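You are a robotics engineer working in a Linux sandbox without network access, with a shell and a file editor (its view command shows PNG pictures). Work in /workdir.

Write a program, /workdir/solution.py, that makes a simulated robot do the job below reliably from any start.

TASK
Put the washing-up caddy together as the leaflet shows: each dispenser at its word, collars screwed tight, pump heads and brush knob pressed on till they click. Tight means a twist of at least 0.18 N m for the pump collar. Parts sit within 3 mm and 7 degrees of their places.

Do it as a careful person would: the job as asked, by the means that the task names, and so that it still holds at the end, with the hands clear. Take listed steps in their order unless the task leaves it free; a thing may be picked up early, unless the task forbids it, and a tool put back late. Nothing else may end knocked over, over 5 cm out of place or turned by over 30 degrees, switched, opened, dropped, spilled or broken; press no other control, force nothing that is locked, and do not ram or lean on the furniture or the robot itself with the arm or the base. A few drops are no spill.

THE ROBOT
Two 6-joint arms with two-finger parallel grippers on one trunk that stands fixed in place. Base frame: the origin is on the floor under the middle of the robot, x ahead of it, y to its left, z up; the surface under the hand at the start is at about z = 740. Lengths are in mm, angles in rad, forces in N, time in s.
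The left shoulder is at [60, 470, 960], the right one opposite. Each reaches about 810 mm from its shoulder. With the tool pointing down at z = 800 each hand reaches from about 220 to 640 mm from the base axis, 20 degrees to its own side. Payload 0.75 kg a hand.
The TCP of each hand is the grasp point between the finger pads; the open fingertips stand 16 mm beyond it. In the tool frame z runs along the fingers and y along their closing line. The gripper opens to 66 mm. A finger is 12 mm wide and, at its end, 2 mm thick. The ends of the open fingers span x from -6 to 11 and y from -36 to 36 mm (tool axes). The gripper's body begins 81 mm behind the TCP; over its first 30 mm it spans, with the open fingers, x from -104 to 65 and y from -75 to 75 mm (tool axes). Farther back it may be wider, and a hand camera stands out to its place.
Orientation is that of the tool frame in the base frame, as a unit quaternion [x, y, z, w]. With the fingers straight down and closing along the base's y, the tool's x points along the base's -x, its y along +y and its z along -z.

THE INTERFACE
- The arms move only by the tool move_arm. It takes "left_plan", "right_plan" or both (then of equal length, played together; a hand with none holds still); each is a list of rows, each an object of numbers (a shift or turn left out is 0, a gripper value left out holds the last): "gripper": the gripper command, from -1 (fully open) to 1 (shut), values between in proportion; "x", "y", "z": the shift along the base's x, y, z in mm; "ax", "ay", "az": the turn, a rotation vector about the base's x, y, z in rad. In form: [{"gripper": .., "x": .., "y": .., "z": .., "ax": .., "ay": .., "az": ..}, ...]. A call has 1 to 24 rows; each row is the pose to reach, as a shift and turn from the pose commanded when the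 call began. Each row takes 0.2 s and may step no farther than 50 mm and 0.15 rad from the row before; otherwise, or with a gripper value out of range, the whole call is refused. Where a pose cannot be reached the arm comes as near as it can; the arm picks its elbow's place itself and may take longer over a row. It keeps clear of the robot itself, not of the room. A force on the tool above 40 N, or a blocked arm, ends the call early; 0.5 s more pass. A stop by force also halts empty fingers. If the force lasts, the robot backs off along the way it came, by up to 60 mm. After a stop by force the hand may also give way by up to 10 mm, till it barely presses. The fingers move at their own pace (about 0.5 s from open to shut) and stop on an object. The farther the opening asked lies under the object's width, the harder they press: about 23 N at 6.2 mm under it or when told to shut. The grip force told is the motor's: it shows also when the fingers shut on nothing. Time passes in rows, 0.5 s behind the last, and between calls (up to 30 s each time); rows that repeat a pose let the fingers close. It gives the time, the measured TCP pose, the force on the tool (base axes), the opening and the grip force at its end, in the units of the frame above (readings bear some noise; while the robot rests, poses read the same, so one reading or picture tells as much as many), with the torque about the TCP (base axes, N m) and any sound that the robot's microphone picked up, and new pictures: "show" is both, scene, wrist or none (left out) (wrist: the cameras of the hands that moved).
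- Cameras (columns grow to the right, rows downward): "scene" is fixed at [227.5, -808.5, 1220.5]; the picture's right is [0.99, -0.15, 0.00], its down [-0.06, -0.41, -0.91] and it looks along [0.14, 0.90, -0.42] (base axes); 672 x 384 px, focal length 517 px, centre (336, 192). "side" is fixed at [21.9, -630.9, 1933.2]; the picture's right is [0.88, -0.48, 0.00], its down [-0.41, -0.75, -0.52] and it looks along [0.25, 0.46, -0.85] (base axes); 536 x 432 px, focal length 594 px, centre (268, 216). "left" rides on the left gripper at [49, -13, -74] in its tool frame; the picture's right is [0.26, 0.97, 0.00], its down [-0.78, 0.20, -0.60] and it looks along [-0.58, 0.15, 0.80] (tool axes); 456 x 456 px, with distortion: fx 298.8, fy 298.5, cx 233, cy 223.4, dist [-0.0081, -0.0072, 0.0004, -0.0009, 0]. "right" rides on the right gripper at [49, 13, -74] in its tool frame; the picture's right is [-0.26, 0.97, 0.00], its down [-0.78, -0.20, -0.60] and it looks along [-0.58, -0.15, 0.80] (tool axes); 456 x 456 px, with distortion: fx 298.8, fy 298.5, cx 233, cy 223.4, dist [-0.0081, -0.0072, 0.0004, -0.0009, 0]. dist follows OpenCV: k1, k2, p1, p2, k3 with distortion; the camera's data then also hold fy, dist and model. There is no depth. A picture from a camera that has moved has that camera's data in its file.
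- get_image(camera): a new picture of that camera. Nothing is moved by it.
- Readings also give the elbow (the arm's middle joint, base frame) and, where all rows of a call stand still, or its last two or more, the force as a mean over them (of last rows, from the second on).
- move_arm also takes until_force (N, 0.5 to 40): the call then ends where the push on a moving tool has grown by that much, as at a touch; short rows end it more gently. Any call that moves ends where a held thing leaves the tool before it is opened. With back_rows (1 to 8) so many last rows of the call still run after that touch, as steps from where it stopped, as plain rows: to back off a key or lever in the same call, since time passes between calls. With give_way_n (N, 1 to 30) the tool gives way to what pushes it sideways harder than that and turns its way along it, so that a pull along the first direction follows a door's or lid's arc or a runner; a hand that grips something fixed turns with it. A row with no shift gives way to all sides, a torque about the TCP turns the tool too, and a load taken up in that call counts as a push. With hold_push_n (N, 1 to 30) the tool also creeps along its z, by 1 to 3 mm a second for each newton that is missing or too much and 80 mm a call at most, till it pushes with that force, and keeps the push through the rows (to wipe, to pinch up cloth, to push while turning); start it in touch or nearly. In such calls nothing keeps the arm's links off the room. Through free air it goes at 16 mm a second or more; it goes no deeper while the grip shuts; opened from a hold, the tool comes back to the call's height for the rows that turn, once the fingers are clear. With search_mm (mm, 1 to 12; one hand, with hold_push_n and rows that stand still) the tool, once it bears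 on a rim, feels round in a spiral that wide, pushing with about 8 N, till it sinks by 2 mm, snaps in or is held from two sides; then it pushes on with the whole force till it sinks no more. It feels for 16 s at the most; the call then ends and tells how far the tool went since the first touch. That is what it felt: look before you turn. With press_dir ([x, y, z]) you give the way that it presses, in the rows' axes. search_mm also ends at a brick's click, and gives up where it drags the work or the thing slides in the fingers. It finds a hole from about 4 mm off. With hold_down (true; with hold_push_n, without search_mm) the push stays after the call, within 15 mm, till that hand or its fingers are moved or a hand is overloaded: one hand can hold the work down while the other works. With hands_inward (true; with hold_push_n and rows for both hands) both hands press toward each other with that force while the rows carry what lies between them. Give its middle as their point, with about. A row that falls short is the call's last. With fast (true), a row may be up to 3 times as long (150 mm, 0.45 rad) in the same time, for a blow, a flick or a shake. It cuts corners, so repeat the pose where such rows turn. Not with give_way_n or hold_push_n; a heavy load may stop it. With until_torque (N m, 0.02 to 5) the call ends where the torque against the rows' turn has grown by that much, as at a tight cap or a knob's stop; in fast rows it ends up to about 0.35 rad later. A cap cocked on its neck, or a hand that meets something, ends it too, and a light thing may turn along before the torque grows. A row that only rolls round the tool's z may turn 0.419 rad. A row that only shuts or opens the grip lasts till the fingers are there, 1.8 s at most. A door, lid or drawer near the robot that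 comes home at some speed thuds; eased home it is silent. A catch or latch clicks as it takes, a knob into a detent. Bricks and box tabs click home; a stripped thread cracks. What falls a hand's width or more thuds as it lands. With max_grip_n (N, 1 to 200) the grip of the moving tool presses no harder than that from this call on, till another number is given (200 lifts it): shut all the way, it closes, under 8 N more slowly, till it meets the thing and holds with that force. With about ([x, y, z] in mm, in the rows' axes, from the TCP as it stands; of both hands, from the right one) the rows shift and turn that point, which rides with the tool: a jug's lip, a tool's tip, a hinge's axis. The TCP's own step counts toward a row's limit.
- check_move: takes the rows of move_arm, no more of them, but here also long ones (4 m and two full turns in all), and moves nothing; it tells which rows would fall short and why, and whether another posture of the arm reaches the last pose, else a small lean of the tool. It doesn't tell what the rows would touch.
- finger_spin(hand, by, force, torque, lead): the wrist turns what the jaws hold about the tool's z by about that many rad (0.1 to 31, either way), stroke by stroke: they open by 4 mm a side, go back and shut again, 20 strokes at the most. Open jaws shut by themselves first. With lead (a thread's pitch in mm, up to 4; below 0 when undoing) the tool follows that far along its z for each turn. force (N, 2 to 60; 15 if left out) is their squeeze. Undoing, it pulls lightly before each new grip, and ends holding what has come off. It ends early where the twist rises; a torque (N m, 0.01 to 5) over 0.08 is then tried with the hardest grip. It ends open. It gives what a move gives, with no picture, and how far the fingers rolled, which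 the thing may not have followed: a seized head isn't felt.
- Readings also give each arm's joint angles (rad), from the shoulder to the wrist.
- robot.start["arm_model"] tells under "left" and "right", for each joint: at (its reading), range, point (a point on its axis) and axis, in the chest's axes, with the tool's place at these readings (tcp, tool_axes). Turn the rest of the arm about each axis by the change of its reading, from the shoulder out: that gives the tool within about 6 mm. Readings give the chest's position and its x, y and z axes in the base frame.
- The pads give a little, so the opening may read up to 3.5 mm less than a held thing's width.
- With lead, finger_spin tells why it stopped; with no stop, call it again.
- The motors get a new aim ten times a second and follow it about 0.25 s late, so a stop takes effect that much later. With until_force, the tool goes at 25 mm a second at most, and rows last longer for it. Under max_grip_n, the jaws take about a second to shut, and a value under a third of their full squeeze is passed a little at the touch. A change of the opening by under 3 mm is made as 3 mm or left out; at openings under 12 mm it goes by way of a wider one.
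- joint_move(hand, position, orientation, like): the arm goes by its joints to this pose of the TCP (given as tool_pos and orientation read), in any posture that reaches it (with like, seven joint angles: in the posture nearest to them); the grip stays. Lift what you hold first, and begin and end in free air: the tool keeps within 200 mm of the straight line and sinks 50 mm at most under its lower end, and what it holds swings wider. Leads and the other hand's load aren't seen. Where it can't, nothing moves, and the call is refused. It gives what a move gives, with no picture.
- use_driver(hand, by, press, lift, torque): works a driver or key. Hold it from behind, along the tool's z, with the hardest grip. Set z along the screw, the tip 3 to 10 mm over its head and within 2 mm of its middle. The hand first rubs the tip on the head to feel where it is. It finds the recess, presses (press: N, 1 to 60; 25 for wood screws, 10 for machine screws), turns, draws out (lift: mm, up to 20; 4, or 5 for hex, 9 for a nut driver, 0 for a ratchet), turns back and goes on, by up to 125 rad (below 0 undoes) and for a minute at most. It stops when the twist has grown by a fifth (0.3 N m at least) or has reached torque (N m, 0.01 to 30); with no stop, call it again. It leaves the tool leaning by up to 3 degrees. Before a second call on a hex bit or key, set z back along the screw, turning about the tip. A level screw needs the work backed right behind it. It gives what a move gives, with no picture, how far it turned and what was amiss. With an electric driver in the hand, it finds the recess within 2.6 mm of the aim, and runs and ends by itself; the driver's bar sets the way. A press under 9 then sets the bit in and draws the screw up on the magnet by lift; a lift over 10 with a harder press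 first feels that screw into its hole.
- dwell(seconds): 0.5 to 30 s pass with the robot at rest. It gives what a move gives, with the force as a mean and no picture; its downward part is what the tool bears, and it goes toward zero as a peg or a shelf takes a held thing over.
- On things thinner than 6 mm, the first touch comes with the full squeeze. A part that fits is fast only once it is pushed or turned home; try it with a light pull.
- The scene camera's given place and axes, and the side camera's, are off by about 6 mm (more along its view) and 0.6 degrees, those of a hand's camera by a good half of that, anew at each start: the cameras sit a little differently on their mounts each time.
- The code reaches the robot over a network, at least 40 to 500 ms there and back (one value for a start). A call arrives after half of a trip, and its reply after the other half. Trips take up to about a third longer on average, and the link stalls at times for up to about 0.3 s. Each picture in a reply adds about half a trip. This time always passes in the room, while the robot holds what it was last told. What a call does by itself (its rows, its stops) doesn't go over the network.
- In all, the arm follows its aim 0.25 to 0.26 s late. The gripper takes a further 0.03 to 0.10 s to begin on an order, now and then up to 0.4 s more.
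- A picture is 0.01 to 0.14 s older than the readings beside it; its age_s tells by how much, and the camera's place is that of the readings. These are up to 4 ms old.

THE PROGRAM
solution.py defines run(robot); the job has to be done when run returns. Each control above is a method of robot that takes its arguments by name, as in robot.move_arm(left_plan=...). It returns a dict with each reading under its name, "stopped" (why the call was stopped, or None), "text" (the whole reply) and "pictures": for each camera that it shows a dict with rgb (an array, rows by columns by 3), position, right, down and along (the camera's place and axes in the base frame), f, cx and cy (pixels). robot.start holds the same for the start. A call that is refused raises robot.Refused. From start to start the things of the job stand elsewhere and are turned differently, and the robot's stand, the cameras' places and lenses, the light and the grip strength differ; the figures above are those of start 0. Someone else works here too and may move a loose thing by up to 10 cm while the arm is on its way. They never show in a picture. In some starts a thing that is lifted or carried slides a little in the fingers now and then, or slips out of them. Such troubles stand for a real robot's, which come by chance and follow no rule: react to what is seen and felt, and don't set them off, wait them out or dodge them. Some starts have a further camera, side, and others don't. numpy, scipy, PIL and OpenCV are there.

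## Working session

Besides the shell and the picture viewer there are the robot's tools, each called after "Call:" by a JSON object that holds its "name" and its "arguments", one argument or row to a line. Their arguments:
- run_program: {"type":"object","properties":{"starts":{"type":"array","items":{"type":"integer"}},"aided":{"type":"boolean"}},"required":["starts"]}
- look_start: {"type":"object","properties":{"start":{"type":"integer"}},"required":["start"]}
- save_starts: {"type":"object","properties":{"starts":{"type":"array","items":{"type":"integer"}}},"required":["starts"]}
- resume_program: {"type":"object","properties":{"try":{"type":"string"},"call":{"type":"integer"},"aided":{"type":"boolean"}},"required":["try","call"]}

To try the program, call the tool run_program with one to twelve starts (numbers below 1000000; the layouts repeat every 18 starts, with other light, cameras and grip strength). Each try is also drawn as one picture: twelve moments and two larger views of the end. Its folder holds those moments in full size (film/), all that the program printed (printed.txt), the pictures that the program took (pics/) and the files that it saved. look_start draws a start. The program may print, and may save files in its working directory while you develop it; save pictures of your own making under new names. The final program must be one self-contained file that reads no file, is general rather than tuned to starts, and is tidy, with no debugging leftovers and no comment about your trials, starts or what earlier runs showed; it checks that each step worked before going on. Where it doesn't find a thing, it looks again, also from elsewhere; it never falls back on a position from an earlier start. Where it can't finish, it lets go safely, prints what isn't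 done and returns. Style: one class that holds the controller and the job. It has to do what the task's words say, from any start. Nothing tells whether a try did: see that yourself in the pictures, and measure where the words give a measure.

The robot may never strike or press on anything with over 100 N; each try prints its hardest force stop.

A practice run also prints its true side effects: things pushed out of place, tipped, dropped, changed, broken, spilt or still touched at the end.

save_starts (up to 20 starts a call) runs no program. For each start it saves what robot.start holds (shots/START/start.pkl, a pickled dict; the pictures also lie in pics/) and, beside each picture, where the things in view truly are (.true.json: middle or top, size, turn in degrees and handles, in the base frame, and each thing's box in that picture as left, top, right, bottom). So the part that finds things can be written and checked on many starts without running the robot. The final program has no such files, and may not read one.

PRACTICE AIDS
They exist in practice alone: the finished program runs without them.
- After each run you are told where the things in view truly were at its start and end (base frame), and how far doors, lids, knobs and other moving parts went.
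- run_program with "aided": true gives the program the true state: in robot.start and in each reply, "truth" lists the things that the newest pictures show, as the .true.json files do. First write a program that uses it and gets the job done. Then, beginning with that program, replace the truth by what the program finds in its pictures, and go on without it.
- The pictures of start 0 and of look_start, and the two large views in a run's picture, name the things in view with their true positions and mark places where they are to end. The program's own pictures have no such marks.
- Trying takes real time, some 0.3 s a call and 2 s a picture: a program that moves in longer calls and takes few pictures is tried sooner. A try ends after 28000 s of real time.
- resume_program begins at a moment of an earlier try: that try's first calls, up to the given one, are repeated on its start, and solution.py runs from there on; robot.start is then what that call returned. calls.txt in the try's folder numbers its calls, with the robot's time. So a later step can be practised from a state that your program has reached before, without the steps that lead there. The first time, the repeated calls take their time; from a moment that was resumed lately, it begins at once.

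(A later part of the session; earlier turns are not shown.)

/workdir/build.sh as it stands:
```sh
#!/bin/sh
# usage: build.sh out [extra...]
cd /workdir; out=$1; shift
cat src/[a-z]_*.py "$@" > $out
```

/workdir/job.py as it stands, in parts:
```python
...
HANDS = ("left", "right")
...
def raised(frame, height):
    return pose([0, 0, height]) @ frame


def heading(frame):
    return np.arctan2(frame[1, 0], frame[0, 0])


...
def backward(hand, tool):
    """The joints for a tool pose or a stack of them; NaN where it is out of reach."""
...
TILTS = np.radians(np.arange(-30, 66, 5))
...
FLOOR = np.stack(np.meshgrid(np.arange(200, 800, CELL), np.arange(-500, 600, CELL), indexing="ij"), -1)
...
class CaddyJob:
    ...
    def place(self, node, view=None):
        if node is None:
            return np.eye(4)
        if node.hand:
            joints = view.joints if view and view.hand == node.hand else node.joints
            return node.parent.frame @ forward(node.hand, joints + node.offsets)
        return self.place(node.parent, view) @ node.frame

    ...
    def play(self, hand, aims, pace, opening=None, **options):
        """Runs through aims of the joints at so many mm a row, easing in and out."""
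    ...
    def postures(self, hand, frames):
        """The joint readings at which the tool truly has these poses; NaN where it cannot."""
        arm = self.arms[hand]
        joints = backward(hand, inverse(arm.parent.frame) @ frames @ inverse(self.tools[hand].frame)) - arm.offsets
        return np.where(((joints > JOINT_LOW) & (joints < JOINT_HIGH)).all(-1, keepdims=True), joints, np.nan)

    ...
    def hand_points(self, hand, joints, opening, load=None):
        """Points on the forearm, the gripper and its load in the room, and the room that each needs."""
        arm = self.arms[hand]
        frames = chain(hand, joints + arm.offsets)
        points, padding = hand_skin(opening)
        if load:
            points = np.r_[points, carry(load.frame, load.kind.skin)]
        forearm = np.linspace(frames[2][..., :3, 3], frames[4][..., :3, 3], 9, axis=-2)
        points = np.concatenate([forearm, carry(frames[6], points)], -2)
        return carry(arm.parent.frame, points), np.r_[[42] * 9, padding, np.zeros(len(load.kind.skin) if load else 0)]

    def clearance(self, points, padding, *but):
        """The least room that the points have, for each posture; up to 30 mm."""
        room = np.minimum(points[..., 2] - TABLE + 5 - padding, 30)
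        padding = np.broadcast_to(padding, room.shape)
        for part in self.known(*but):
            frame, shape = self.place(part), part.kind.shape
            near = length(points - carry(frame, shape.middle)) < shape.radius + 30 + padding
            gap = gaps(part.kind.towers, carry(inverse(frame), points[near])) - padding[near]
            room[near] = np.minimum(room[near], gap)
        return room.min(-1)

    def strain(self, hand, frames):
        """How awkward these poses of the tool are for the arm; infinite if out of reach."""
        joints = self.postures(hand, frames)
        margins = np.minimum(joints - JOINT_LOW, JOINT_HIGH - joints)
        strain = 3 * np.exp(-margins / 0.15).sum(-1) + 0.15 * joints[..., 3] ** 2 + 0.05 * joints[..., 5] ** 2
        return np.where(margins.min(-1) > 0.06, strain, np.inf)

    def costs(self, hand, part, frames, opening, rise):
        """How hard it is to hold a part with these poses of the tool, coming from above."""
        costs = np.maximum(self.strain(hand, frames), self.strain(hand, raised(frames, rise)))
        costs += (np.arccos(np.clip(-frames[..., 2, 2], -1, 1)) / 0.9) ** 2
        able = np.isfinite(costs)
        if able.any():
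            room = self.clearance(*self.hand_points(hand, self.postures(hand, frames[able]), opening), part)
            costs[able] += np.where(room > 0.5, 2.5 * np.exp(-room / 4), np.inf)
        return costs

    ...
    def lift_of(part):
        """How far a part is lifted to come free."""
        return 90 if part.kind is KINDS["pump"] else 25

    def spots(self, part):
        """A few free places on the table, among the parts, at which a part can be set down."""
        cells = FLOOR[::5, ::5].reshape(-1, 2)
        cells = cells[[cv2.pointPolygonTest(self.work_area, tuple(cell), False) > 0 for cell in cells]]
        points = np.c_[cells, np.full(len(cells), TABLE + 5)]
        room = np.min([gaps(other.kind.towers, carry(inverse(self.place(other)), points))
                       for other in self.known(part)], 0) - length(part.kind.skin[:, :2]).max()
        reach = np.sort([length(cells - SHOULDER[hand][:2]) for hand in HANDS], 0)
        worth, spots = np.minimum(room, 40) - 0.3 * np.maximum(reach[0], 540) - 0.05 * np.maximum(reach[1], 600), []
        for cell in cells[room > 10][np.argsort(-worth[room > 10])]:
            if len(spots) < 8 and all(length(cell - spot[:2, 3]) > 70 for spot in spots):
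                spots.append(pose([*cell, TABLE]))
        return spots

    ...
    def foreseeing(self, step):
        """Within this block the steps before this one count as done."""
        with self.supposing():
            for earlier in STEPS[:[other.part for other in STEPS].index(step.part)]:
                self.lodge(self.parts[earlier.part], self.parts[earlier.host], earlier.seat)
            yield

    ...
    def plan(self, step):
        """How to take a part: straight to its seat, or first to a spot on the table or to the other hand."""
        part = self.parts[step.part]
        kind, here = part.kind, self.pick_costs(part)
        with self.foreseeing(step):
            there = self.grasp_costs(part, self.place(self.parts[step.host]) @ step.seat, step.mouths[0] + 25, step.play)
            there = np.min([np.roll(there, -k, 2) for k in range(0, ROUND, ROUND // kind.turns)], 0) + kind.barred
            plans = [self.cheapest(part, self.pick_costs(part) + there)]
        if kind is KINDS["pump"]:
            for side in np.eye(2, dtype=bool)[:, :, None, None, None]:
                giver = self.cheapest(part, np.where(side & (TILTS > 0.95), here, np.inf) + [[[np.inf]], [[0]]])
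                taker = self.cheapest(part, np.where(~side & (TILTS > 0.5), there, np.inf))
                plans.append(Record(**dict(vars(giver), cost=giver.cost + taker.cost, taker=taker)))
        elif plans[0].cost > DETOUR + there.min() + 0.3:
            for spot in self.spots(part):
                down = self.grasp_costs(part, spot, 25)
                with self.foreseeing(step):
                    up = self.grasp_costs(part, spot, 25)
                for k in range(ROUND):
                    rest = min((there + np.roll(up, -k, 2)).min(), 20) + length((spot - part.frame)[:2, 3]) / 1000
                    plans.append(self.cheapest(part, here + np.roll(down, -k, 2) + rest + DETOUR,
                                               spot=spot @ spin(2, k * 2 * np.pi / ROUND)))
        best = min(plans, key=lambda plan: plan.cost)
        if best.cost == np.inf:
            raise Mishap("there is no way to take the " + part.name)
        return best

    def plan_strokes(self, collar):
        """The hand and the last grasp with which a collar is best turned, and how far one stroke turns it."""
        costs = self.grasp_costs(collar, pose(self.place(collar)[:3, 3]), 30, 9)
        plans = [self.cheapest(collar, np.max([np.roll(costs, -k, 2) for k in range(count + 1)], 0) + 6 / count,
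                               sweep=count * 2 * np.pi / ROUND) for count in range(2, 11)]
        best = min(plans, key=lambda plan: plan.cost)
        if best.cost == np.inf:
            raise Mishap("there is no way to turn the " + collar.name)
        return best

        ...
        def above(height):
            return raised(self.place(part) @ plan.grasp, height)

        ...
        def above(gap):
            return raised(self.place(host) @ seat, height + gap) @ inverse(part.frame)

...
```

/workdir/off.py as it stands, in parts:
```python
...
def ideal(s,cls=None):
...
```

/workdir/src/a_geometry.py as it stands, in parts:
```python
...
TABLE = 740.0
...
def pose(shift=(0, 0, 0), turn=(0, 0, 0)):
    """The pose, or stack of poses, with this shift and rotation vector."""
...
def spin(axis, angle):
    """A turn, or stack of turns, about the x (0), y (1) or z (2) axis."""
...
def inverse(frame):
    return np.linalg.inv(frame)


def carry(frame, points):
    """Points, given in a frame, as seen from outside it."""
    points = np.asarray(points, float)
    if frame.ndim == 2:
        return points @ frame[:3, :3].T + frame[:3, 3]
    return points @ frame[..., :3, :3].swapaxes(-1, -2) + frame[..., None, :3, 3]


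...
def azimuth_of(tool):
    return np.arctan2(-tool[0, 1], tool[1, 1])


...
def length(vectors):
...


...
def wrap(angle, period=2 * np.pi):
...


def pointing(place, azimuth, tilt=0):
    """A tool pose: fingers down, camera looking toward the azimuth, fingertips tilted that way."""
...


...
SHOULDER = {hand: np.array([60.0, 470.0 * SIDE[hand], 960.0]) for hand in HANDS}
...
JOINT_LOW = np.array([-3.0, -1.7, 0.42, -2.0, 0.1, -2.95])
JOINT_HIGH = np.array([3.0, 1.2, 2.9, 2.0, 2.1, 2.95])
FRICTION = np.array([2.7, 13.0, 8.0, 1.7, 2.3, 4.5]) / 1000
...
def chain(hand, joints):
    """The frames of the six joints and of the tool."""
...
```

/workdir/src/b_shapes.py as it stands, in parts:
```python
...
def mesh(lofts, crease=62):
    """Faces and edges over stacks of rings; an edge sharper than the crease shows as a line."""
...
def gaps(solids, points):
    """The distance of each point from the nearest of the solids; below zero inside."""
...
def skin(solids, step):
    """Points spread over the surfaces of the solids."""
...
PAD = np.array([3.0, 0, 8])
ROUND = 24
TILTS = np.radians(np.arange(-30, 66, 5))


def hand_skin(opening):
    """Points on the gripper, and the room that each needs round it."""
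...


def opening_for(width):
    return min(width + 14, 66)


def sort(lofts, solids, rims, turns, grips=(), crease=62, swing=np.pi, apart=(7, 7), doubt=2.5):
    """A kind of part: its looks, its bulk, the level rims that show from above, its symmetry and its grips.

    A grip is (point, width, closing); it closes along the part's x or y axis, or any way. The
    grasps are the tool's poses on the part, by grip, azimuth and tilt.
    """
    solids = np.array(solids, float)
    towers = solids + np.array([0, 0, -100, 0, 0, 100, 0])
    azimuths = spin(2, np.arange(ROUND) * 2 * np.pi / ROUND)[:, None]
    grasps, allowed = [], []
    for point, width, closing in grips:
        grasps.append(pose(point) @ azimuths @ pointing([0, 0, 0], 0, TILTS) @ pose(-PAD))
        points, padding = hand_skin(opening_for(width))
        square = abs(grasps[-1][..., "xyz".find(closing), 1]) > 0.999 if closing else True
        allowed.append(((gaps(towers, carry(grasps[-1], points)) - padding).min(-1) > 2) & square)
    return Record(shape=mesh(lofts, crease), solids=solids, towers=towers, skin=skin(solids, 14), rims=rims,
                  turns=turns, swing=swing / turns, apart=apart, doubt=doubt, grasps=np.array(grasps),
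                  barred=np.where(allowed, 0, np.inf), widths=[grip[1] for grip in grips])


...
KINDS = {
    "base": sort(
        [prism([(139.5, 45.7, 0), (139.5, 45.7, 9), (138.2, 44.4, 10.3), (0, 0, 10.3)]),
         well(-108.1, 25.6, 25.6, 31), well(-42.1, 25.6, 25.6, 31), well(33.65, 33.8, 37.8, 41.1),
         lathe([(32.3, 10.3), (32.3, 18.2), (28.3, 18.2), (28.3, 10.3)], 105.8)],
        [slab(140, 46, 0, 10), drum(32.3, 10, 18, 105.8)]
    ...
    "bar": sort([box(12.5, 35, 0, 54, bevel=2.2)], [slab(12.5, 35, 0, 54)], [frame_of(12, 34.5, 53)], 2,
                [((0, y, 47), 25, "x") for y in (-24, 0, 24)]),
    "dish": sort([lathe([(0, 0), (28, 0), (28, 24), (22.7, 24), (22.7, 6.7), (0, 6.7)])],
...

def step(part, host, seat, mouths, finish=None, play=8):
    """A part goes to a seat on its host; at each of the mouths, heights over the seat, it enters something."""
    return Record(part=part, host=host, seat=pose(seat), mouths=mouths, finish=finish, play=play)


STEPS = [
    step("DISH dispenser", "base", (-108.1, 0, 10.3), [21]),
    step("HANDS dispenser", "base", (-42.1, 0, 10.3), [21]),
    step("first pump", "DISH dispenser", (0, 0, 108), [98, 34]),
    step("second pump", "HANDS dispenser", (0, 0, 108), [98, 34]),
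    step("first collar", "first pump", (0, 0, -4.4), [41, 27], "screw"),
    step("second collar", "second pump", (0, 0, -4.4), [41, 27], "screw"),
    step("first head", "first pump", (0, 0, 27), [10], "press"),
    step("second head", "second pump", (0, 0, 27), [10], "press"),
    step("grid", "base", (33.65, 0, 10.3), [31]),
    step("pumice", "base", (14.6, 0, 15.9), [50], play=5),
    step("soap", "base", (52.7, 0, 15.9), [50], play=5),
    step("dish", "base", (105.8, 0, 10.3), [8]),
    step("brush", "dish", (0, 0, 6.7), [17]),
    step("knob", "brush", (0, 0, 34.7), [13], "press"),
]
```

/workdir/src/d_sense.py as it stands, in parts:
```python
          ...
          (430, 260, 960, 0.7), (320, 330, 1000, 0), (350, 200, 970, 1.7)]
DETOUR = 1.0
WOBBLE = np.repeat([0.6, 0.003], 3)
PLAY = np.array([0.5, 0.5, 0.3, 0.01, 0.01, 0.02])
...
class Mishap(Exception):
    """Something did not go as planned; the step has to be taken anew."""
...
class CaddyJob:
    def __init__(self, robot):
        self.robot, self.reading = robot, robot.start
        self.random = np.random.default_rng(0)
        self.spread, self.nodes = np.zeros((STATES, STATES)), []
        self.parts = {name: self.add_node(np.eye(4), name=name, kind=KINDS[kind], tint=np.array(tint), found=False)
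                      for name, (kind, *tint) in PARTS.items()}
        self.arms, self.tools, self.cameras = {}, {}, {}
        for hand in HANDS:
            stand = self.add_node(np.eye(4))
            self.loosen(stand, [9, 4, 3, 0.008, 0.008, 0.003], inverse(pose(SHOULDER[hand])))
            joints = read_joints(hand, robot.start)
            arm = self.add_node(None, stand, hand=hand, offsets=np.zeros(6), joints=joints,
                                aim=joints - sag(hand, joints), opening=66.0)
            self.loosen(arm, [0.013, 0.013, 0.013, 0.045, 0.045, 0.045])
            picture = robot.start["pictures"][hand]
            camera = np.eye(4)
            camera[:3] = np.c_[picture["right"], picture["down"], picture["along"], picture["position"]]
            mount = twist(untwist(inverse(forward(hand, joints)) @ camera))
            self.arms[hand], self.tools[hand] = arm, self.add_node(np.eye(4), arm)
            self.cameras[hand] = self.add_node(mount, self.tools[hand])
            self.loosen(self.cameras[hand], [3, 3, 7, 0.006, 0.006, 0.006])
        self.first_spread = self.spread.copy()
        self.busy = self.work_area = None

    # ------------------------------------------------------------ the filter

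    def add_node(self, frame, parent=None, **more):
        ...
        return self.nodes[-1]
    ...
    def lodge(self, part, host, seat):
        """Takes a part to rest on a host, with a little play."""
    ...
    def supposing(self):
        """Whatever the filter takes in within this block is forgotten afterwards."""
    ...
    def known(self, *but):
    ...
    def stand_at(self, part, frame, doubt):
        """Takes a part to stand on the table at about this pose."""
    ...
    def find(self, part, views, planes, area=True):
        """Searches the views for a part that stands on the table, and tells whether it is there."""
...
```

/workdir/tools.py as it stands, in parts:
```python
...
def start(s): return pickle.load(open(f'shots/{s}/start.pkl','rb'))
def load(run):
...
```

```bash
cd /workdir; export OMP_NUM_THREADS=1 OPENBLAS_NUM_THREADS=1; cat > t18.py <<'E'
from off import *
J=ideal(12); p=J.parts['knob']
print(np.degrees(TILTS)); print(p.kind.barred[0].min(0))
for h in HANDS:
    F=J.place(p)@p.kind.grasps[0]
    print(h,J.strain(h,F).min(0), J.strain(h,raised(F,25)).min(0))
    for t in range(13,19):
        q=backward(h,F[:,t]); k=np.nanargmax(np.nan_to_num(q[:,2],nan=-1)); print(np.degrees(TILTS[t]),q[k])
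print(tools.start(12)['arm_model']['left'])
E
python t18.py
```

```text
[-30. -25. -20. -15. -10.  -5.   0.   5.  10.  15.  20.  25.  30.  35.  40.  45.  50.  55.  60.  65.]
[0. 0. 0. 0. 0. 0. 0. 0. 0. 0. 0. 0. 0. 0. 0. 0. 0. 0. 0. 0.]
left [inf inf inf inf inf inf inf inf inf inf inf inf inf inf inf inf inf inf inf inf] [ inf  inf  inf  inf  inf  inf  inf  inf  inf  inf  inf  inf  inf  inf  inf  inf 2.65 3.07 4.02  inf]
35.0 [0.84  nan  nan  nan  nan  nan]
40.0 [ 0.68  1.33  0.39  0.14  0.73 -0.21]
45.0 [ 0.67  1.23  0.65  0.22  0.5  -0.3 ]
50.0 [ 0.67  1.18  0.79  0.37  0.32 -0.45]
55.0 [ 0.67  1.16  0.89  0.74  0.19 -0.82]
59.99999999999999 [ 0.66  1.15  0.96  1.66  0.14 -1.74]
right [inf inf inf inf inf inf inf inf inf inf inf inf inf inf inf inf inf inf inf inf] [ inf  inf  inf  inf  inf  inf  inf  inf  inf  inf  inf  inf  inf  inf  inf  inf 2.47 2.63 2.81 3.5 ]
35.0 [0.6 nan nan nan nan nan]
40.0 [ 0.68  1.27  0.51  0.07  0.66 -0.11]
45.0 [ 0.68  1.19  0.71  0.11  0.45 -0.15]
50.0 [ 0.68  1.16  0.84  0.2   0.28 -0.23]
55.0 [ 0.68  1.14  0.94  0.49  0.12 -0.52]
59.99999999999999 [ 0.68  1.13  1.    2.15  0.07 -2.18]
{'at': [0.89291, 0.2227, 0.0, 1.47986, 0.00279, 1.45595, 0.88994], 'range': [[-3.05433, 3.05433], [-1.81514, 1.22173], [0.0, 0.0], [0.03491, 3.10669], [-3.05433, 3.05433], [-1.8326, 2.19911], [-3.05433, 3.05433]], 'point': [[60.0, 470.0, -48.0], [60.0, 470.0, 0.0], [60.0, 470.0, 0.0], [138.0, 373.2, 279.4], [262.3, 218.7, 253.2], [324.5, 141.5, 240.0], [323.1, 142.7, 135.3]], 'axis': [[0.0, 0.0, -1.0], [0.7789, 0.6271, 0.0], [0.0, 0.0, 0.0], [0.7789, 0.6271, 0.0], [-0.6217, 0.7722, 0.1314], [0.7787, 0.6274, -0.0027], [0.0128, -0.0115, 0.9999]], 'slides': [False, False, False, False, False, False, False], 'tcp': [322.0, 143.8, 40.3], 'tool_axes': [[-0.9999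, 0.0019, 0.012], [0.002, 0.9999, 0.0114], [-0.012, 0.0115, -0.9999]]}
```

```bash
cd /workdir; cp -r src src_old_b; python - <<'E'
import re
def sub(f,a,b):
    s=open(f).read(); assert s.count(a)==1,(f,a,s.count(a)); open(f,'w').write(s.replace(a,b))
sub('src/a_geometry.py',"JOINT_HIGH = np.array([3.0, 1.2, 2.9, 2.0, 2.1, 2.95])","JOINT_HIGH = np.array([3.0, 1.215, 2.9, 2.0, 2.1, 2.95])\nJOINT_MARGIN = np.array([0.06, 0.025, 0.06, 0.06, 0.06, 0.06])")
f='src/b_shapes.py'
sub(f,'''def opening_for(width):
    return min(width + 14, 66)


def sort(lofts, solids, rims, turns, grips=(), crease=62, swing=np.pi, apart=(7, 7), doubt=2.5):
    """A kind of part: its looks, its bulk, the level rims that show from above, its symmetry and its grips.

    A grip is (point, width, closing); it closes along the part's x or y axis, or any way. The
    grasps are the tool's poses on the part, by grip, azimuth and tilt.
    """
    solids = np.array(solids, float)
    towers = solids + np.array([0, 0, -100, 0, 0, 100, 0])
    azimuths = spin(2, np.arange(ROUND) * 2 * np.pi / ROUND)[:, None]
    grasps, allowed = [], []
    for point, width, closing in grips:
        grasps.append(pose(point) @ azimuths @ pointing([0, 0, 0], 0, TILTS) @ pose(-PAD))
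        points, padding = hand_skin(opening_for(width))
        square = abs(grasps[-1][..., "xyz".find(closing), 1]) > 0.999 if closing else True
        allowed.append(((gaps(towers, carry(grasps[-1], points)) - padding).min(-1) > 2) & square)
    return Record(shape=mesh(lofts, crease), solids=solids, towers=towers, skin=skin(solids, 14), rims=rims,
                  turns=turns, swing=swing / turns, apart=apart, doubt=doubt, grasps=np.array(grasps),
                  barred=np.where(allowed, 0, np.inf), widths=[grip[1] for grip in grips])
''','''def sort(lofts, solids, rims, turns, grips=(), crease=62, swing=np.pi, apart=(7, 7), doubt=2.5, play=14, skews=(0,)):
    """A kind of part: its looks, its bulk, the level rims that show from above, its symmetry and its grips.

    A grip is (point, width, closing); it closes along the part's x or y axis, or any way. The
    grasps are the tool's poses on the part, by grip, azimuth and tilt. The fingers open wider
    than the part by the play. A part with skews may be met so many notches askew: the closing
    fingers turn it square.
    """
    solids = np.array(solids, float)
    towers = solids + np.array([0, 0, -100, 0, 0, 100, 0])
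    grasps, free, square = [], [], []
    for point, width, closing in grips:
        grasps.append(pose(point) @ NOTCHES[:, None] @ pointing([0, 0, 0], 0, TILTS) @ pose(-PAD))
        points, padding = hand_skin(min(width + play, 66))
        free.append((gaps(towers, carry(grasps[-1], points)) - padding).min(-1) > 2)
        square.append((abs(grasps[-1][..., "xyz".find(closing), 1]) > 0.999) | (not closing))
    return Record(shape=mesh(lofts, crease), solids=solids, towers=towers, skin=skin(solids, 14), rims=rims,
                  turns=turns, swing=swing / turns, apart=apart, doubt=doubt, play=play, skews=skews,
                  grasps=np.array(grasps), widths=[grip[1] for grip in grips],
                  barred=np.where(free, 0, np.inf), askew=np.where(square, 0, np.inf))
''')
sub(f,"ROUND = 24\n","ROUND = 24\nNOTCHES = spin(2, np.arange(ROUND) * 2 * np.pi / ROUND)\n")
sub(f,'''[((0, y, 47), 25, "x") for y in (-24, 0, 24)]),''','''[((0, y, 47), 25, "x") for y in (-24, 0, 24)], play=36, skews=(0, -1, 1, -2, 2)),''')
s=open(f).read(); i=s.index('def step(part')
open(f,'w').write(s[:i]+'''def step(part, host, seat, mouths, finish=None, play=8):
    """A part goes to a seat on its host.

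    On the way down it has to be aimed at each of the mouths: (its height over the seat, the
    level on the part that enters there). The fingers let go of it with the play.
    """
    return Record(part=part, host=host, seat=pose(seat), mouths=mouths, finish=finish, play=play)


STEPS = [
    step("DISH dispenser", "base", (-108.1, 0, 10.3), [(21, 0)]),
    step("HANDS dispenser", "base", (-42.1, 0, 10.3), [(21, 0)]),
    step("first pump", "DISH dispenser", (0, 0, 108), [(98, -98), (34, -34)]),
    step("second pump", "HANDS dispenser", (0, 0, 108), [(98, -98), (34, -34)]),
    step("first collar", "first pump", (0, 0, -4.4), [(41, 8), (24, 17)], "screw"),
    step("second collar", "second pump", (0, 0, -4.4), [(41, 8), (24, 17)], "screw"),
    step("first head", "first pump", (0, 0, 27), [(10, 0)], "press"),
    step("second head", "second pump", (0, 0, 27), [(10, 0)], "press"),
    step("grid", "base", (33.65, 0, 10.3), [(31, 0)]),
    step("pumice", "base", (14.6, 0, 15.9), [(50, 0), (4, 0)], play=6),
    step("soap", "base", (52.7, 0, 15.9), [(50, 0), (4, 0)], play=6),
    step("dish", "base", (105.8, 0, 10.3), [(8, 0)]),
    step("brush", "dish", (0, 0, 6.7), [(17, 0)]),
    step("knob", "brush", (0, 0, 34.7), [(13, 0)], "press"),
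]
''')
E
cat > src/f_plan.py <<'E'

    # ------------------------------------------------------------ planning

    def held(self, hand):
        return next((part for part in self.parts.values() if part.parent is self.tools[hand]), None)

    def hand_points(self, hand, joints, opening, load=None):
        """Points on the forearm, the gripper and its load in the room, and the room that each needs."""
        arm = self.arms[hand]
        frames = chain(hand, joints + arm.offsets)
        points, padding = hand_skin(opening)
        if load:
            points = np.r_[points, carry(load.frame, load.kind.skin)]
        forearm = np.linspace(frames[2][..., :3, 3], frames[4][..., :3, 3], 9, axis=-2)
        points = np.concatenate([forearm, carry(frames[6], points)], -2)
        return carry(arm.parent.frame, points), np.r_[[42] * 9, padding, np.zeros(len(load.kind.skin) if load else 0)]

    def clearance(self, points, padding, *but):
        """The least room that the points have, for each posture; up to 30 mm."""
        room = np.minimum(points[..., 2] - TABLE + 5 - padding, 30)
        padding = np.broadcast_to(padding, room.shape)
        x, y, z = np.moveaxis(points, -1, 0).copy()
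        for part in self.known(*but):
            frame = self.place(part)
            bulk = carry(frame, part.kind.skin)
            low, high = bulk.min(0) - 30 - padding.max(), bulk.max(0) + 30 + padding.max()
            near = (x > low[0]) & (x < high[0]) & (y > low[1]) & (y < high[1]) & (z < high[2])
            near[near] = length(np.maximum(abs(points[near] - (low + high) / 2) - np.ptp(bulk, axis=0) / 2, 0)) \
                < room[near] + padding[near]
            gap = gaps(part.kind.towers, carry(inverse(frame), points[near])) - padding[near]
            room[near] = np.minimum(room[near], gap)
        return room.min(-1)

    def strain(self, hand, frames):
        """How awkward these poses of the tool are for the arm; infinite if out of reach."""
        joints = self.postures(hand, frames)
        margins = np.minimum(joints - JOINT_LOW, JOINT_HIGH - joints) / JOINT_MARGIN
        strain = 3 * np.exp(-margins / 2.5).sum(-1) + 0.15 * joints[..., 3] ** 2 + 0.05 * joints[..., 5] ** 2
        return np.where(margins.min(-1) > 0, strain + RISKY * (margins.min(-1) < 1), np.inf)

    def costs(self, hand, part, frames, opening, rise):
        """How hard it is to hold a part with these poses of the tool, coming from above."""
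        costs = np.maximum(self.strain(hand, frames), self.strain(hand, raised(frames, rise)))
        costs += (np.arccos(np.clip(-frames[..., 2, 2], -1, 1)) / 0.9) ** 2
        able = np.isfinite(costs)
        if able.any():
            room = self.clearance(*self.hand_points(hand, self.postures(hand, frames[able]), opening), part)
            costs[able] += np.where(room > -3, 2.5 * np.exp(-room / 4) + RISKY * (room < 0.5), np.inf)
        return costs

    def grasp_costs(self, part, frame, rise, play, barred=0):
        """The costs of the grasps on a part at this pose, by hand, grip, azimuth and tilt."""
        kind = part.kind
        costs = np.array([kind.barred + barred] * len(HANDS))
        for side, grip in np.ndindex(costs.shape[:2]):
            able = np.isfinite(costs[side, grip])
            costs[side, grip, able] += self.costs(HANDS[side], part, frame @ kind.grasps[grip, able],
                                                  min(kind.widths[grip] + play, 66), rise)
        return costs

    def square_costs(self, part, frame):
        return self.grasp_costs(part, frame, self.lift_of(part), part.kind.play, part.kind.askew)

    def pick_costs(self, part):
        """The costs of taking a part up where it is, by skew, hand, grip, azimuth and tilt."""
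        kind = part.kind
        costs = self.grasp_costs(part, self.place(part), self.lift_of(part), kind.play)
        return np.array([np.roll(costs, -skew, -2) + abs(skew) + kind.askew for skew in kind.skews])

    def seat_costs(self, step):
        """The costs of the grasps for putting a part on its seat, whichever way round is best."""
        part = self.parts[step.part]
        with self.foreseeing(step):
            costs = self.grasp_costs(part, self.place(self.parts[step.host]) @ step.seat, step.mouths[0][0] + 25,
                                     step.play, part.kind.askew)
        return np.min([np.roll(costs, k, -2) for k in range(0, ROUND, ROUND // part.kind.turns)], 0)

    @staticmethod
    def lift_of(part):
        """How far a part is lifted to come free."""
        return 90 if part.kind is KINDS["pump"] else 25

    @contextmanager
    def foreseeing(self, step):
        """Within this block the steps before this one count as done."""
        with self.supposing():
            for earlier in STEPS[:[other.part for other in STEPS].index(step.part)]:
                if earlier.part not in self.done:
                    self.lodge(self.parts[earlier.part], self.parts[earlier.host], earlier.seat)
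            yield

    def spots(self, part):
        """A few free places on the table, among the parts, at which a part can be set down."""
        cells = FLOOR[::5, ::5].reshape(-1, 2)
        cells = cells[[cv2.pointPolygonTest(self.work_area, tuple(cell), True) > -15 for cell in cells]]
        points = np.c_[cells, np.full(len(cells), TABLE + 5)]
        room = np.min([gaps(other.kind.towers, carry(inverse(self.place(other)), points))
                       for other in self.known(part)], 0) - length(part.kind.skin[:, :2]).max()
        reach = np.sort([length(cells - SHOULDER[hand][:2]) for hand in HANDS], 0)
        worth, spots = np.minimum(room, 40) - 0.3 * np.maximum(reach[0], 540) - 0.05 * np.maximum(reach[1], 600), []
        for cell in cells[room > 10][np.argsort(-worth[room > 10])]:
            if len(spots) < 8 and all(length(cell - spot[:2, 3]) > 70 for spot in spots):
                spots.append(pose([*cell, TABLE]))
        return spots

    def detours(self, step, there):
        """Spots on the table, each with the costs of going on to the seat from each turn of the part on it."""
        part = self.parts[step.part]
        for spot in self.spots(part):
            with self.foreseeing(step):
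                up = self.square_costs(part, spot)
            onward = np.minimum([(there + np.roll(up, -k, -2)).min() for k in range(ROUND)], 3 * RISKY)
            yield spot, onward + length((spot - self.place(part))[:2, 3]) / 1000

    @staticmethod
    def cheapest(part, costs, **more):
        """The grasp of least cost, with the pose in which the open fingers meet the part."""
        kind = part.kind
        *skew, side, grip, azimuth, tilt = np.unravel_index(costs.argmin(), costs.shape)
        met = (azimuth + sum(kind.skews[index] for index in skew)) % ROUND
        return Record(**dict(dict(cost=costs.min(), hand=HANDS[side], width=kind.widths[grip], spot=None, taker=None,
                                  grasp=kind.grasps[grip, azimuth, tilt], meet=kind.grasps[grip, met, tilt]), **more))

    def plan(self, step, aside=False):
        """How to take a part: straight to its seat, or first to a spot on the table or to the other hand."""
        part = self.parts[step.part]
        here, there = self.pick_costs(part), self.seat_costs(step)
        plans = [self.cheapest(part, here + (np.inf if aside else there))]
        if part.kind is KINDS["pump"]:
            body = np.array([False, True])[:, None, None]
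            for side in np.eye(2, dtype=bool)[:, :, None, None, None]:
                giver = self.cheapest(part, np.where(side & body & (TILTS > 0.95), here, np.inf))
                taker = self.cheapest(part, np.where(~side & ~body & (TILTS > 0.5), there, np.inf))
                plans.append(Record(**dict(vars(giver), cost=giver.cost + taker.cost + DETOUR, taker=taker)))
        elif plans[0].cost > here.min() + there.min() + DETOUR + 0.5:
            for spot, onward in self.detours(step, there):
                down = self.square_costs(part, spot)
                plans += [self.cheapest(part, here + np.roll(down, -k, -2) + onward[k] + DETOUR, spot=spot @ NOTCHES[k])
                          for k in range(ROUND)]
        best = min(plans, key=lambda plan: plan.cost)
        if best.cost == np.inf:
            raise Mishap("there is no way to take the " + part.name)
        return best

    def plan_strokes(self, collar):
        """The hand and the last grasp with which a collar is best turned, and how far one stroke turns it."""
        costs = self.grasp_costs(collar, pose(self.place(collar)[:3, 3]), 30, 9)
        plans = [self.cheapest(collar, np.max([np.roll(costs, -k, -2) for k in range(count + 1)], 0) + 6 / count,
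                               sweep=count * 2 * np.pi / ROUND) for count in range(2, 11)]
        best = min(plans, key=lambda plan: plan.cost)
        if best.cost == np.inf:
            raise Mishap("there is no way to turn the " + collar.name)
        return best

    def in_the_way(self):
        """The step of a part that had better be set aside now, as it or another would be hard to get at later."""
        loose = [step for step in STEPS if self.parts[step.part].parent is None]
        for step in loose:
            part = self.parts[step.part]
            with self.foreseeing(step):
                later = self.pick_costs(part).min()
            if later < 2:
                continue
            options = [(self.pick_costs(part).min() + DETOUR, step)]
            for other in loose:
                if other is not step and length(self.parts[other.part].frame[:2, 3] - part.frame[:2, 3]) < 200:
                    with self.supposing():
                        self.parts[other.part].found = False
                        freed = self.pick_costs(part).min()
                    options.append((freed + self.pick_costs(self.parts[other.part]).min() + 2 * DETOUR, other))
            cost, first = min(options, key=lambda option: option[0])
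            if cost < later:
                return first
        return None
E
python - <<'E'
f='/workdir/src/d_sense.py'; s=open(f).read()
s=s.replace("DETOUR = 1.0\n","DETOUR, RISKY = 1.0, 8.0\n").replace("        self.busy = self.work_area = None\n","        self.busy = self.work_area = None\n        self.done, self.clicked = set(), False\n")
open(f,'w').write(s)
E
cat > t6.py <<'E'
from off import *
from multiprocessing import Pool
def d(P):
    t=np.degrees(np.arctan2(-P.grasp[2,0],-P.grasp[2,2])); sk=np.degrees(wrap(azimuth_of(P.meet)-azimuth_of(P.grasp)))
    return f'{P.hand[0]}{t:.0f}'+(f's{sk:.0f}' if abs(sk)>1 else '')
def one(s):
    J=ideal(s); t0=time.time(); out=f'{s:2d} tidy:'
    for n in J.parts:
        if not J.parts[n].found: J.stand_at(J.parts[n],pose([700,-600,740]),1); out+=' ('+n+'?)'
    for n in ('first pump','second pump'): J.parts[n].parent=J.add_node(np.eye(4)) if n=='first pump' else J.parts['first pump'].parent
    for _ in range(5):
        st=J.in_the_way()
        if not st: break
        p=J.parts[st.part]
        try:
            P=J.plan(st,True); p.frame=P.spot; out+=f' {p.name}:{d(P)}({P.cost:.1f})'
        except Mishap: out+=' '+p.name+' FAIL'; break
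    out+=f' {time.time()-t0:.0f}s\n   '
    for st in STEPS:
        p=J.parts[st.part]; n=p.name
        try:
            P=J.plan(st); out+=f' {n.split()[-1][:3]}:{d(P)}'
            if P.taker: out+='='+d(P.taker)
            if P.spot is not None:
                p.frame=P.spot; Q=J.plan(st); out+=f'>{d(Q)}'+('!' if Q.spot is not None else '')
            out+=f'({P.cost:.1f})'
        except Mishap: out+=' '+n+' FAIL'
        J.lodge(p,J.parts[st.host],st.seat); J.done.add(n)
        if st.finish=='screw':
            try: P=J.plan_strokes(p); out+=f'[{d(P)}/{np.degrees(P.sweep):.0f}]'
            except Mishap: out+='[FAIL]'
    return out+f' {time.time()-t0:.0f}s'
for o in Pool(2).imap(one,eval(sys.argv[1]) if sys.argv[1:] else range(18)): print(o,flush=True)
E
export OMP_NUM_THREADS=1 OPENBLAS_NUM_THREADS=1; timeout 560 python t6.py
```

```text
 0 tidy: 1s
    dis:l5(0.2) dis:l15(0.5) pum:r55=l30(3.4) pum:r40(2.0) col:l5(0.9)[l10/135] col:l20(1.3)[l20/90] hea:l10(1.0) hea:r0>l20(2.8) gri:l50(4.4) pum:l-5>l-30(4.5) soa:r-10(2.4) dis:r5(1.7) bru:r-10(1.2) kno:r20(1.4) 4s
 1 tidy: 1s
    dis:l0(0.0) dis:l0(0.1) pum:r55=l30(3.5) pum:r55(3.3) col:l0(0.8)[l0/150] col:l-5(1.0)[l0/150] hea:l5(0.9) hea:l5(0.6) gri:l-5(1.5) pum:l-30(3.9) soa:r-30(3.7) dis:r10(1.8) bru:r10(1.3) kno:l-20(2.0) 2s
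 2 tidy: 1s
    dis:l10(0.2) dis:l5(0.1) pum:r55=l30(3.4) pum:r55=l30(3.4) col:l10(1.0)[l15/120] col:l5(0.8)[l0/150] hea:l10(1.1) hea:r10>l5(3.0) gri:l-5(1.2) pum:l-30(3.4) soa:l10(2.2) dis:l5(1.5) bru:r-5>l0(2.0) kno:l10(0.3) 3s
 3 tidy: 1s
    dis:l20(0.5) dis:l30(1.1) pum:r35(1.4) pum:r20(0.8) col:l20(1.4)[l30/90] col:r15(1.2)[r25/120] hea:l35(2.8) hea:r15(1.1) gri:l0>r10(2.5) pum:r50s-30>r-30(11.9) soa:r0(1.7) dis:r0(1.3) bru:r0(0.8) kno:r10(0.3) 3s
 4 tidy: 1s
    dis:l15(0.4) dis:l25(0.9) pum:r50(3.2) pum:r40(1.8) col:l20(1.3)[l25/105] col:l25(1.9)[r40/60] hea:r0>l20(3.0) hea:r35(2.2) gri:l5>r10(4.4) pum:l0>r-30(4.4) soa:r20s15(4.2) dis:r0(1.4) bru:r0(0.9) kno:r5(0.2) 4s
 5 tidy: 1s
    dis:r35(1.5) dis:l35(1.3) pum:r5(0.1) pum:r10(0.2) col:r0(0.7)[r0/150] col:r10(1.0)[r0/150] hea:r5(0.7) hea:r0(0.6) gri:l40(2.0) pum:l-30(3.5) soa:r25s-15(3.8) dis:r-10>l10(3.2) bru:r20(1.9) kno:r20(0.9) 4s
 6 tidy: 1s
    dis:l10(0.3) dis:l25(0.8) pum:r35(1.4) pum:r25(0.7) col:l15(1.1)[l20/120] col:r15(1.2)[r25/105] hea:r30(1.9) hea:r-20(1.4) gri:l60>r10(7.1) pum:l5>r-30(4.5) soa:l40>r0(5.9) dis:r20(3.7) bru:r0(0.8) kno:r5(0.4) 4s
 7 tidy: 1s
    dis:l5(0.1) dis:l15(0.3) pum:r50(2.7) pum:r35(1.5) col:l5(0.8)[l5/150] col:l15(1.2)[l20/120] hea:l20(1.4) hea:l15(1.0) gri:l0>r10(2.9) pum:l-30(3.1) soa:r5(1.9) dis:r0(1.2) bru:r0(0.7) kno:r20(1.3) 3s
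 8 tidy: soap:l30s-30(7.1) 2s
    dis:l5(0.1) dis:l15(0.3) pum:r55=l30(3.5) pum:r40(1.9) col:l5(0.8)[l0/150] col:l15(1.1)[l20/120] hea:r0>l5(2.6) hea:r10>l15(3.4) gri:l50(4.0) pum:l35(3.5) soa:r-10(2.2) dis:r0(1.6) bru:r5(0.9) kno:r30(1.2) 4s
 9 tidy: HANDS dispenser:l25(2.3) knob:l50(7.9) 4s
    dis:l10(0.2) dis:l20(0.4) pum:r55=l30(3.4) pum:r45(2.2) col:l10(1.1)[l15/135] col:l20(1.4)[l20/90] hea:l20(1.8) hea:l20(1.2) gri:l-5>r50(4.9) pum:l-30(4.3) soa:r30(3.4) dis:r0(1.4) bru:r5(0.9) kno:r10(0.2) 6s
10 tidy: soap:r35s15(6.3) knob:r45(4.8) 3s
    dis:l40(1.9) dis:l30(1.1) pum:r15(0.4) pum:r25(0.8) col:l45(3.2)[r5/150] col:l30(2.1)[r20/90] hea:r5(0.8) hea:l10>r20(3.7) gri:l-30(2.0) pum:l-30(3.0) soa:l25(2.6) dis:r0>l10(2.9) bru:r-5>l10(2.3) kno:l10(0.2) 10s
11 tidy: HANDS dispenser:l10(2.4) HANDS dispenser:l10(2.3) HANDS dispenser:l10(2.3) HANDS dispenser:l10(2.3) HANDS dispenser:l10(2.3) 7s
    dis:l20(0.5) dis:l30(1.2) pum:r35(1.4) pum:r25(0.7) col:l20(1.4)[l30/90] col:r20(1.3)[r25/120] hea:r30(2.0) hea:r15(1.1) grid FAIL pum:l5>r-30(4.9) soa:r45s-30>r0(9.2) dis:r0(1.3) bru:r0(0.7) kno:r20(0.8) 9s
12 tidy: knob:r55(7.4) 2s
    dis:l15>r10(1.9) dis:l30(1.2) pum:r15(0.4) pum:r25(0.8) col:r25(1.6)[r5/150] col:r20(1.3)[r25/120] hea:r5(0.8) hea:r15(1.4) gri:l35(2.1) pum:l-30(2.9) soa:r0>l10(3.4) dis:r-5>l5(2.9) bru:r-5>l5(2.0) kno:l5(0.2) 8s
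13 tidy: knob:l40(4.3) 3s
    dis:l5(0.2) dis:l20(0.5) pum:r50(3.0) pum:r40(1.8) col:l5(0.9)[l5/150] col:l20(1.4)[l20/90] hea:l10(1.8) hea:r0>l20(3.1) gri:l-5>r50(4.9) pum:l35(3.9) soa:r-10(2.3) dis:r5(1.6) bru:r5(1.1) kno:r10(0.2) 6s
14 tidy: 1s
    dis:l10(0.1) dis:l15(0.4) pum:r55=l30(3.4) pum:r55=l30(3.4) col:l5(1.0)[l10/150] col:l15(1.3)[l20/105] hea:l10(0.9) hea:r-5>l15(3.4) gri:l-5>l50(4.8) pum:l35(4.0) soap FAIL dis:r20(2.4) bru:r20(1.6) kno:r40(15.4) 3s
15 tidy: (pump block?) 1s
    dis:l20(0.5) dis:l15(0.3) pum:r55=l30(3.1) pum:r40(1.8) col:l5(0.8)[l5/150] col:l15(1.1)[l25/120] hea:l30(1.8) hea:r15>l15(3.6) gri:l50(3.6) pum:l-30s15(4.8) soa:r-10(2.1) dis:r0(1.4) bru:r5(0.8) kno:r30(1.2) 3s
16 tidy: 0s
    dis:l30(0.9) dis:l25(1.0) pum:r50(2.7) pum:r35(1.4) col:l20(1.4)[l25/90] col:r30(2.1)[r40/90] hea:r0>l20(3.2) hea:r0>l30(3.6) gri:l10>r10(3.6) pum:l0>r-30(4.7) soa:r30s15(4.4) dis:r0(1.3) bru:r0(0.8) kno:r25(1.3) 4s
17 tidy: (pump block?) 1s
    dis:l5(0.0) dis:l5(0.1) pum:r55=l30(3.1) pum:r55=l30(3.1) col:l0(0.7)[l0/150] col:l-5(0.9)[l0/150] hea:l5(0.7) hea:l5(0.6) gri:l-5(2.4) pum:l-30s30(5.7) soa:r0>l5(3.2) dis:r10(2.0) bru:r15(1.2) kno:l30(1.4) 3s
```

```bash
cd /workdir; export OMP_NUM_THREADS=1 OPENBLAS_NUM_THREADS=1; cat > t17.py <<'E'
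from off import *
def d(P):
    t=np.degrees(np.arctan2(-P.grasp[2,0],-P.grasp[2,2])); sk=np.degrees(wrap(azimuth_of(P.meet)-azimuth_of(P.grasp)))
    return f'{P.hand[0]}{t:.0f}'+(f's{sk:.0f}' if abs(sk)>1 else '')+f'({P.cost:.1f})'
for s,n in [(3,'pumice'),(11,'soap'),(14,'soap'),(11,'grid'),(9,'knob'),(12,'knob'),(14,'knob'),(6,'grid')]:
    J=ideal(s); p=J.parts[n]; st=[x for x in STEPS if x.part==n][0]
    now=J.pick_costs(p).min()
    with J.foreseeing(st): later=J.pick_costs(p).min()
    with J.supposing():
        for o in J.known(p): o.found=False
        alone=J.pick_costs(p); P=J.cheapest(p,alone)
    bl={}
    for o in J.known(p):
        with J.supposing():
            for q in J.known(p,o): q.found=False
            c=J.cheapest(p,J.pick_costs(p))
        if c.cost>P.cost+0.5: bl[o.name]=d(c)
    print(s,n,p.frame[:2,3],round(np.degrees(heading(p.frame))),f'now {now:.1f} later {later:.1f} alone',d(P),bl)
    if n=='soap' and s==14:
        print(np.degrees(TILTS)); print(np.isfinite(p.kind.barred[1,:7]).astype(int))
        F=J.place(p)@p.kind.grasps
        for h in HANDS: print(h); print(np.minimum(J.strain(h,F).min(0),99)[:,10:])
E
python t17.py
```

```text
3 pumice [615. -71.] -158 now 5.7 later 5.7 alone r50s-30(5.6) {}
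11 soap [632. -64.] -169 now 4.6 later 4.6 alone r50s-30(4.2) {}
14 soap [638.  97.] 135 now inf later inf alone l-30(inf) {}
[-30. -25. -20. -15. -10.  -5.   0.   5.  10.  15.  20.  25.  30.  35.  40.  45.  50.  55.  60.  65.]
[[0 0 0 0 0 0 0 0 0 0 0 0 0 0 0 0 0 0 0 0]
 [0 0 0 0 0 0 0 0 0 0 0 0 0 0 0 0 0 0 0 0]
 [0 0 0 0 0 0 0 0 0 0 0 0 0 0 0 0 0 0 0 0]
 [0 0 0 0 0 1 1 1 1 1 1 0 0 0 0 0 0 0 0 0]
 [1 1 1 1 1 1 1 1 1 1 1 1 1 1 1 1 1 1 1 1]
 [1 1 1 1 1 1 1 1 1 1 1 1 1 1 1 1 1 1 1 1]
 [1 1 1 1 1 1 1 1 1 1 1 1 1 1 1 1 1 1 1 1]]
left
[[99.   99.   99.   99.   99.   99.   99.   99.   99.   99.  ]
 [99.   99.   99.   99.   99.   99.   99.   99.   99.   99.  ]
 [99.   99.   99.   99.   99.   99.   99.   99.   99.   99.  ]
 [99.   99.   99.   99.   99.   99.   99.   99.   99.   99.  ]
 [99.   99.   99.   99.   99.   99.   99.   99.   99.   99.  ]
 [99.   99.   99.   99.   99.   99.   99.   99.   99.   99.  ]
 [99.   99.   99.   99.   99.   99.   99.   99.   99.   99.  ]
 [99.   99.   99.   99.   99.   99.   99.   99.   99.   99.  ]
 [99.   99.   99.   99.   99.   99.   99.   99.   99.   99.  ]
 [99.   99.   99.   99.   99.   99.   99.   99.   99.   99.  ]
 [99.   99.   99.   99.    2.02  1.25  1.04  1.05  1.2   1.51]
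 [99.   99.    2.12  0.73  0.47  0.48  0.62  0.77  1.    1.44]
 [99.   12.77  0.82  0.38  0.42  0.63  1.05  1.57  3.28 99.  ]
 [99.   11.91  0.73  0.35  0.45  0.9  10.31 99.   99.   99.  ]
 [99.   99.    1.34  0.52  0.4   0.53  0.78  1.09  1.85 99.  ]
 [99.   99.   99.    2.01  0.96  0.7   0.67  0.75  0.92  1.22]
 [99.   99.   99.   99.   99.   99.   99.   99.   99.   99.  ]
 [99.   99.   99.   99.   99.   99.   99.   99.   99.   99.  ]
 [99.   99.   99.   99.   99.   99.   99.   99.   99.   99.  ]
 [99.   99.   99.   99.   99.   99.   99.   99.   99.   99.  ]
 [99.   99.   99.   99.   99.   99.   99.   99.   99.   99.  ]
 [99.   99.   99.   99.   99.   99.   99.   99.   99.   99.  ]
 [99.   99.   99.   99.   99.   99.   99.   99.   99.   99.  ]
 [99.   99.   99.   99.   99.   99.   99.   99.   99.   99.  ]]
right
[[99. 99. 99. 99. 99. 99. 99. 99. 99. 99.]
 [99. 99. 99. 99. 99. 99. 99. 99. 99. 99.]
 [99. 99. 99. 99. 99. 99. 99. 99. 99. 99.]
 [99. 99. 99. 99. 99. 99. 99. 99. 99. 99.]
 [99. 99. 99. 99. 99. 99. 99. 99. 99. 99.]
 [99. 99. 99. 99. 99. 99. 99. 99. 99. 99.]
 [99. 99. 99. 99. 99. 99. 99. 99. 99. 99.]
 [99. 99. 99. 99. 99. 99. 99. 99. 99. 99.]
 [99. 99. 99. 99. 99. 99. 99. 99. 99. 99.]
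 [99. 99. 99. 99. 99. 99. 99. 99. 99. 99.]
 [99. 99. 99. 99. 99. 99. 99. 99. 99. 99.]
 [99. 99. 99. 99. 99. 99. 99. 99. 99. 99.]
 [99. 99. 99. 99. 99. 99. 99. 99. 99. 99.]
 [99. 99. 99. 99. 99. 99. 99. 99. 99. 99.]
 [99. 99. 99. 99. 99. 99. 99. 99. 99. 99.]
 [99. 99. 99. 99. 99. 99. 99. 99. 99. 99.]
 [99. 99. 99. 99. 99. 99. 99. 99. 99. 99.]
 [99. 99. 99. 99. 99. 99. 99. 99. 99. 99.]
 [99. 99. 99. 99. 99. 99. 99. 99. 99. 99.]
 [99. 99. 99. 99. 99. 99. 99. 99. 99. 99.]
 [99. 99. 99. 99. 99. 99. 99. 99. 99. 99.]
 [99. 99. 99. 99. 99. 99. 99. 99. 99. 99.]
 [99. 99. 99. 99. 99. 99. 99. 99. 99. 99.]
 [99. 99. 99. 99. 99. 99. 99. 99. 99. 99.]]
11 grid [598.  51.] -117 now inf later inf alone l35(0.8) {'HANDS dispenser': 'l-30(inf)'}
9 knob [625.  25.] 45 now inf later inf alone l45(2.4) {'base': 'l50(4.9)', 'HANDS dispenser': 'l60(5.5)'}
12 knob [619.  -3.] 73 now 4.2 later inf alone r50(3.2) {'base': 'r55(4.2)'}
14 knob [664. -97.] -113 now inf later 14.5 alone r45(1.9) {'pump block': 'r40(14.5)', 'second pump': 'r50(2.7)'}
6 grid [612. 112.] -61 now inf later 2.6 alone l60(2.5) {'HANDS dispenser': 'l-30(inf)'}
```

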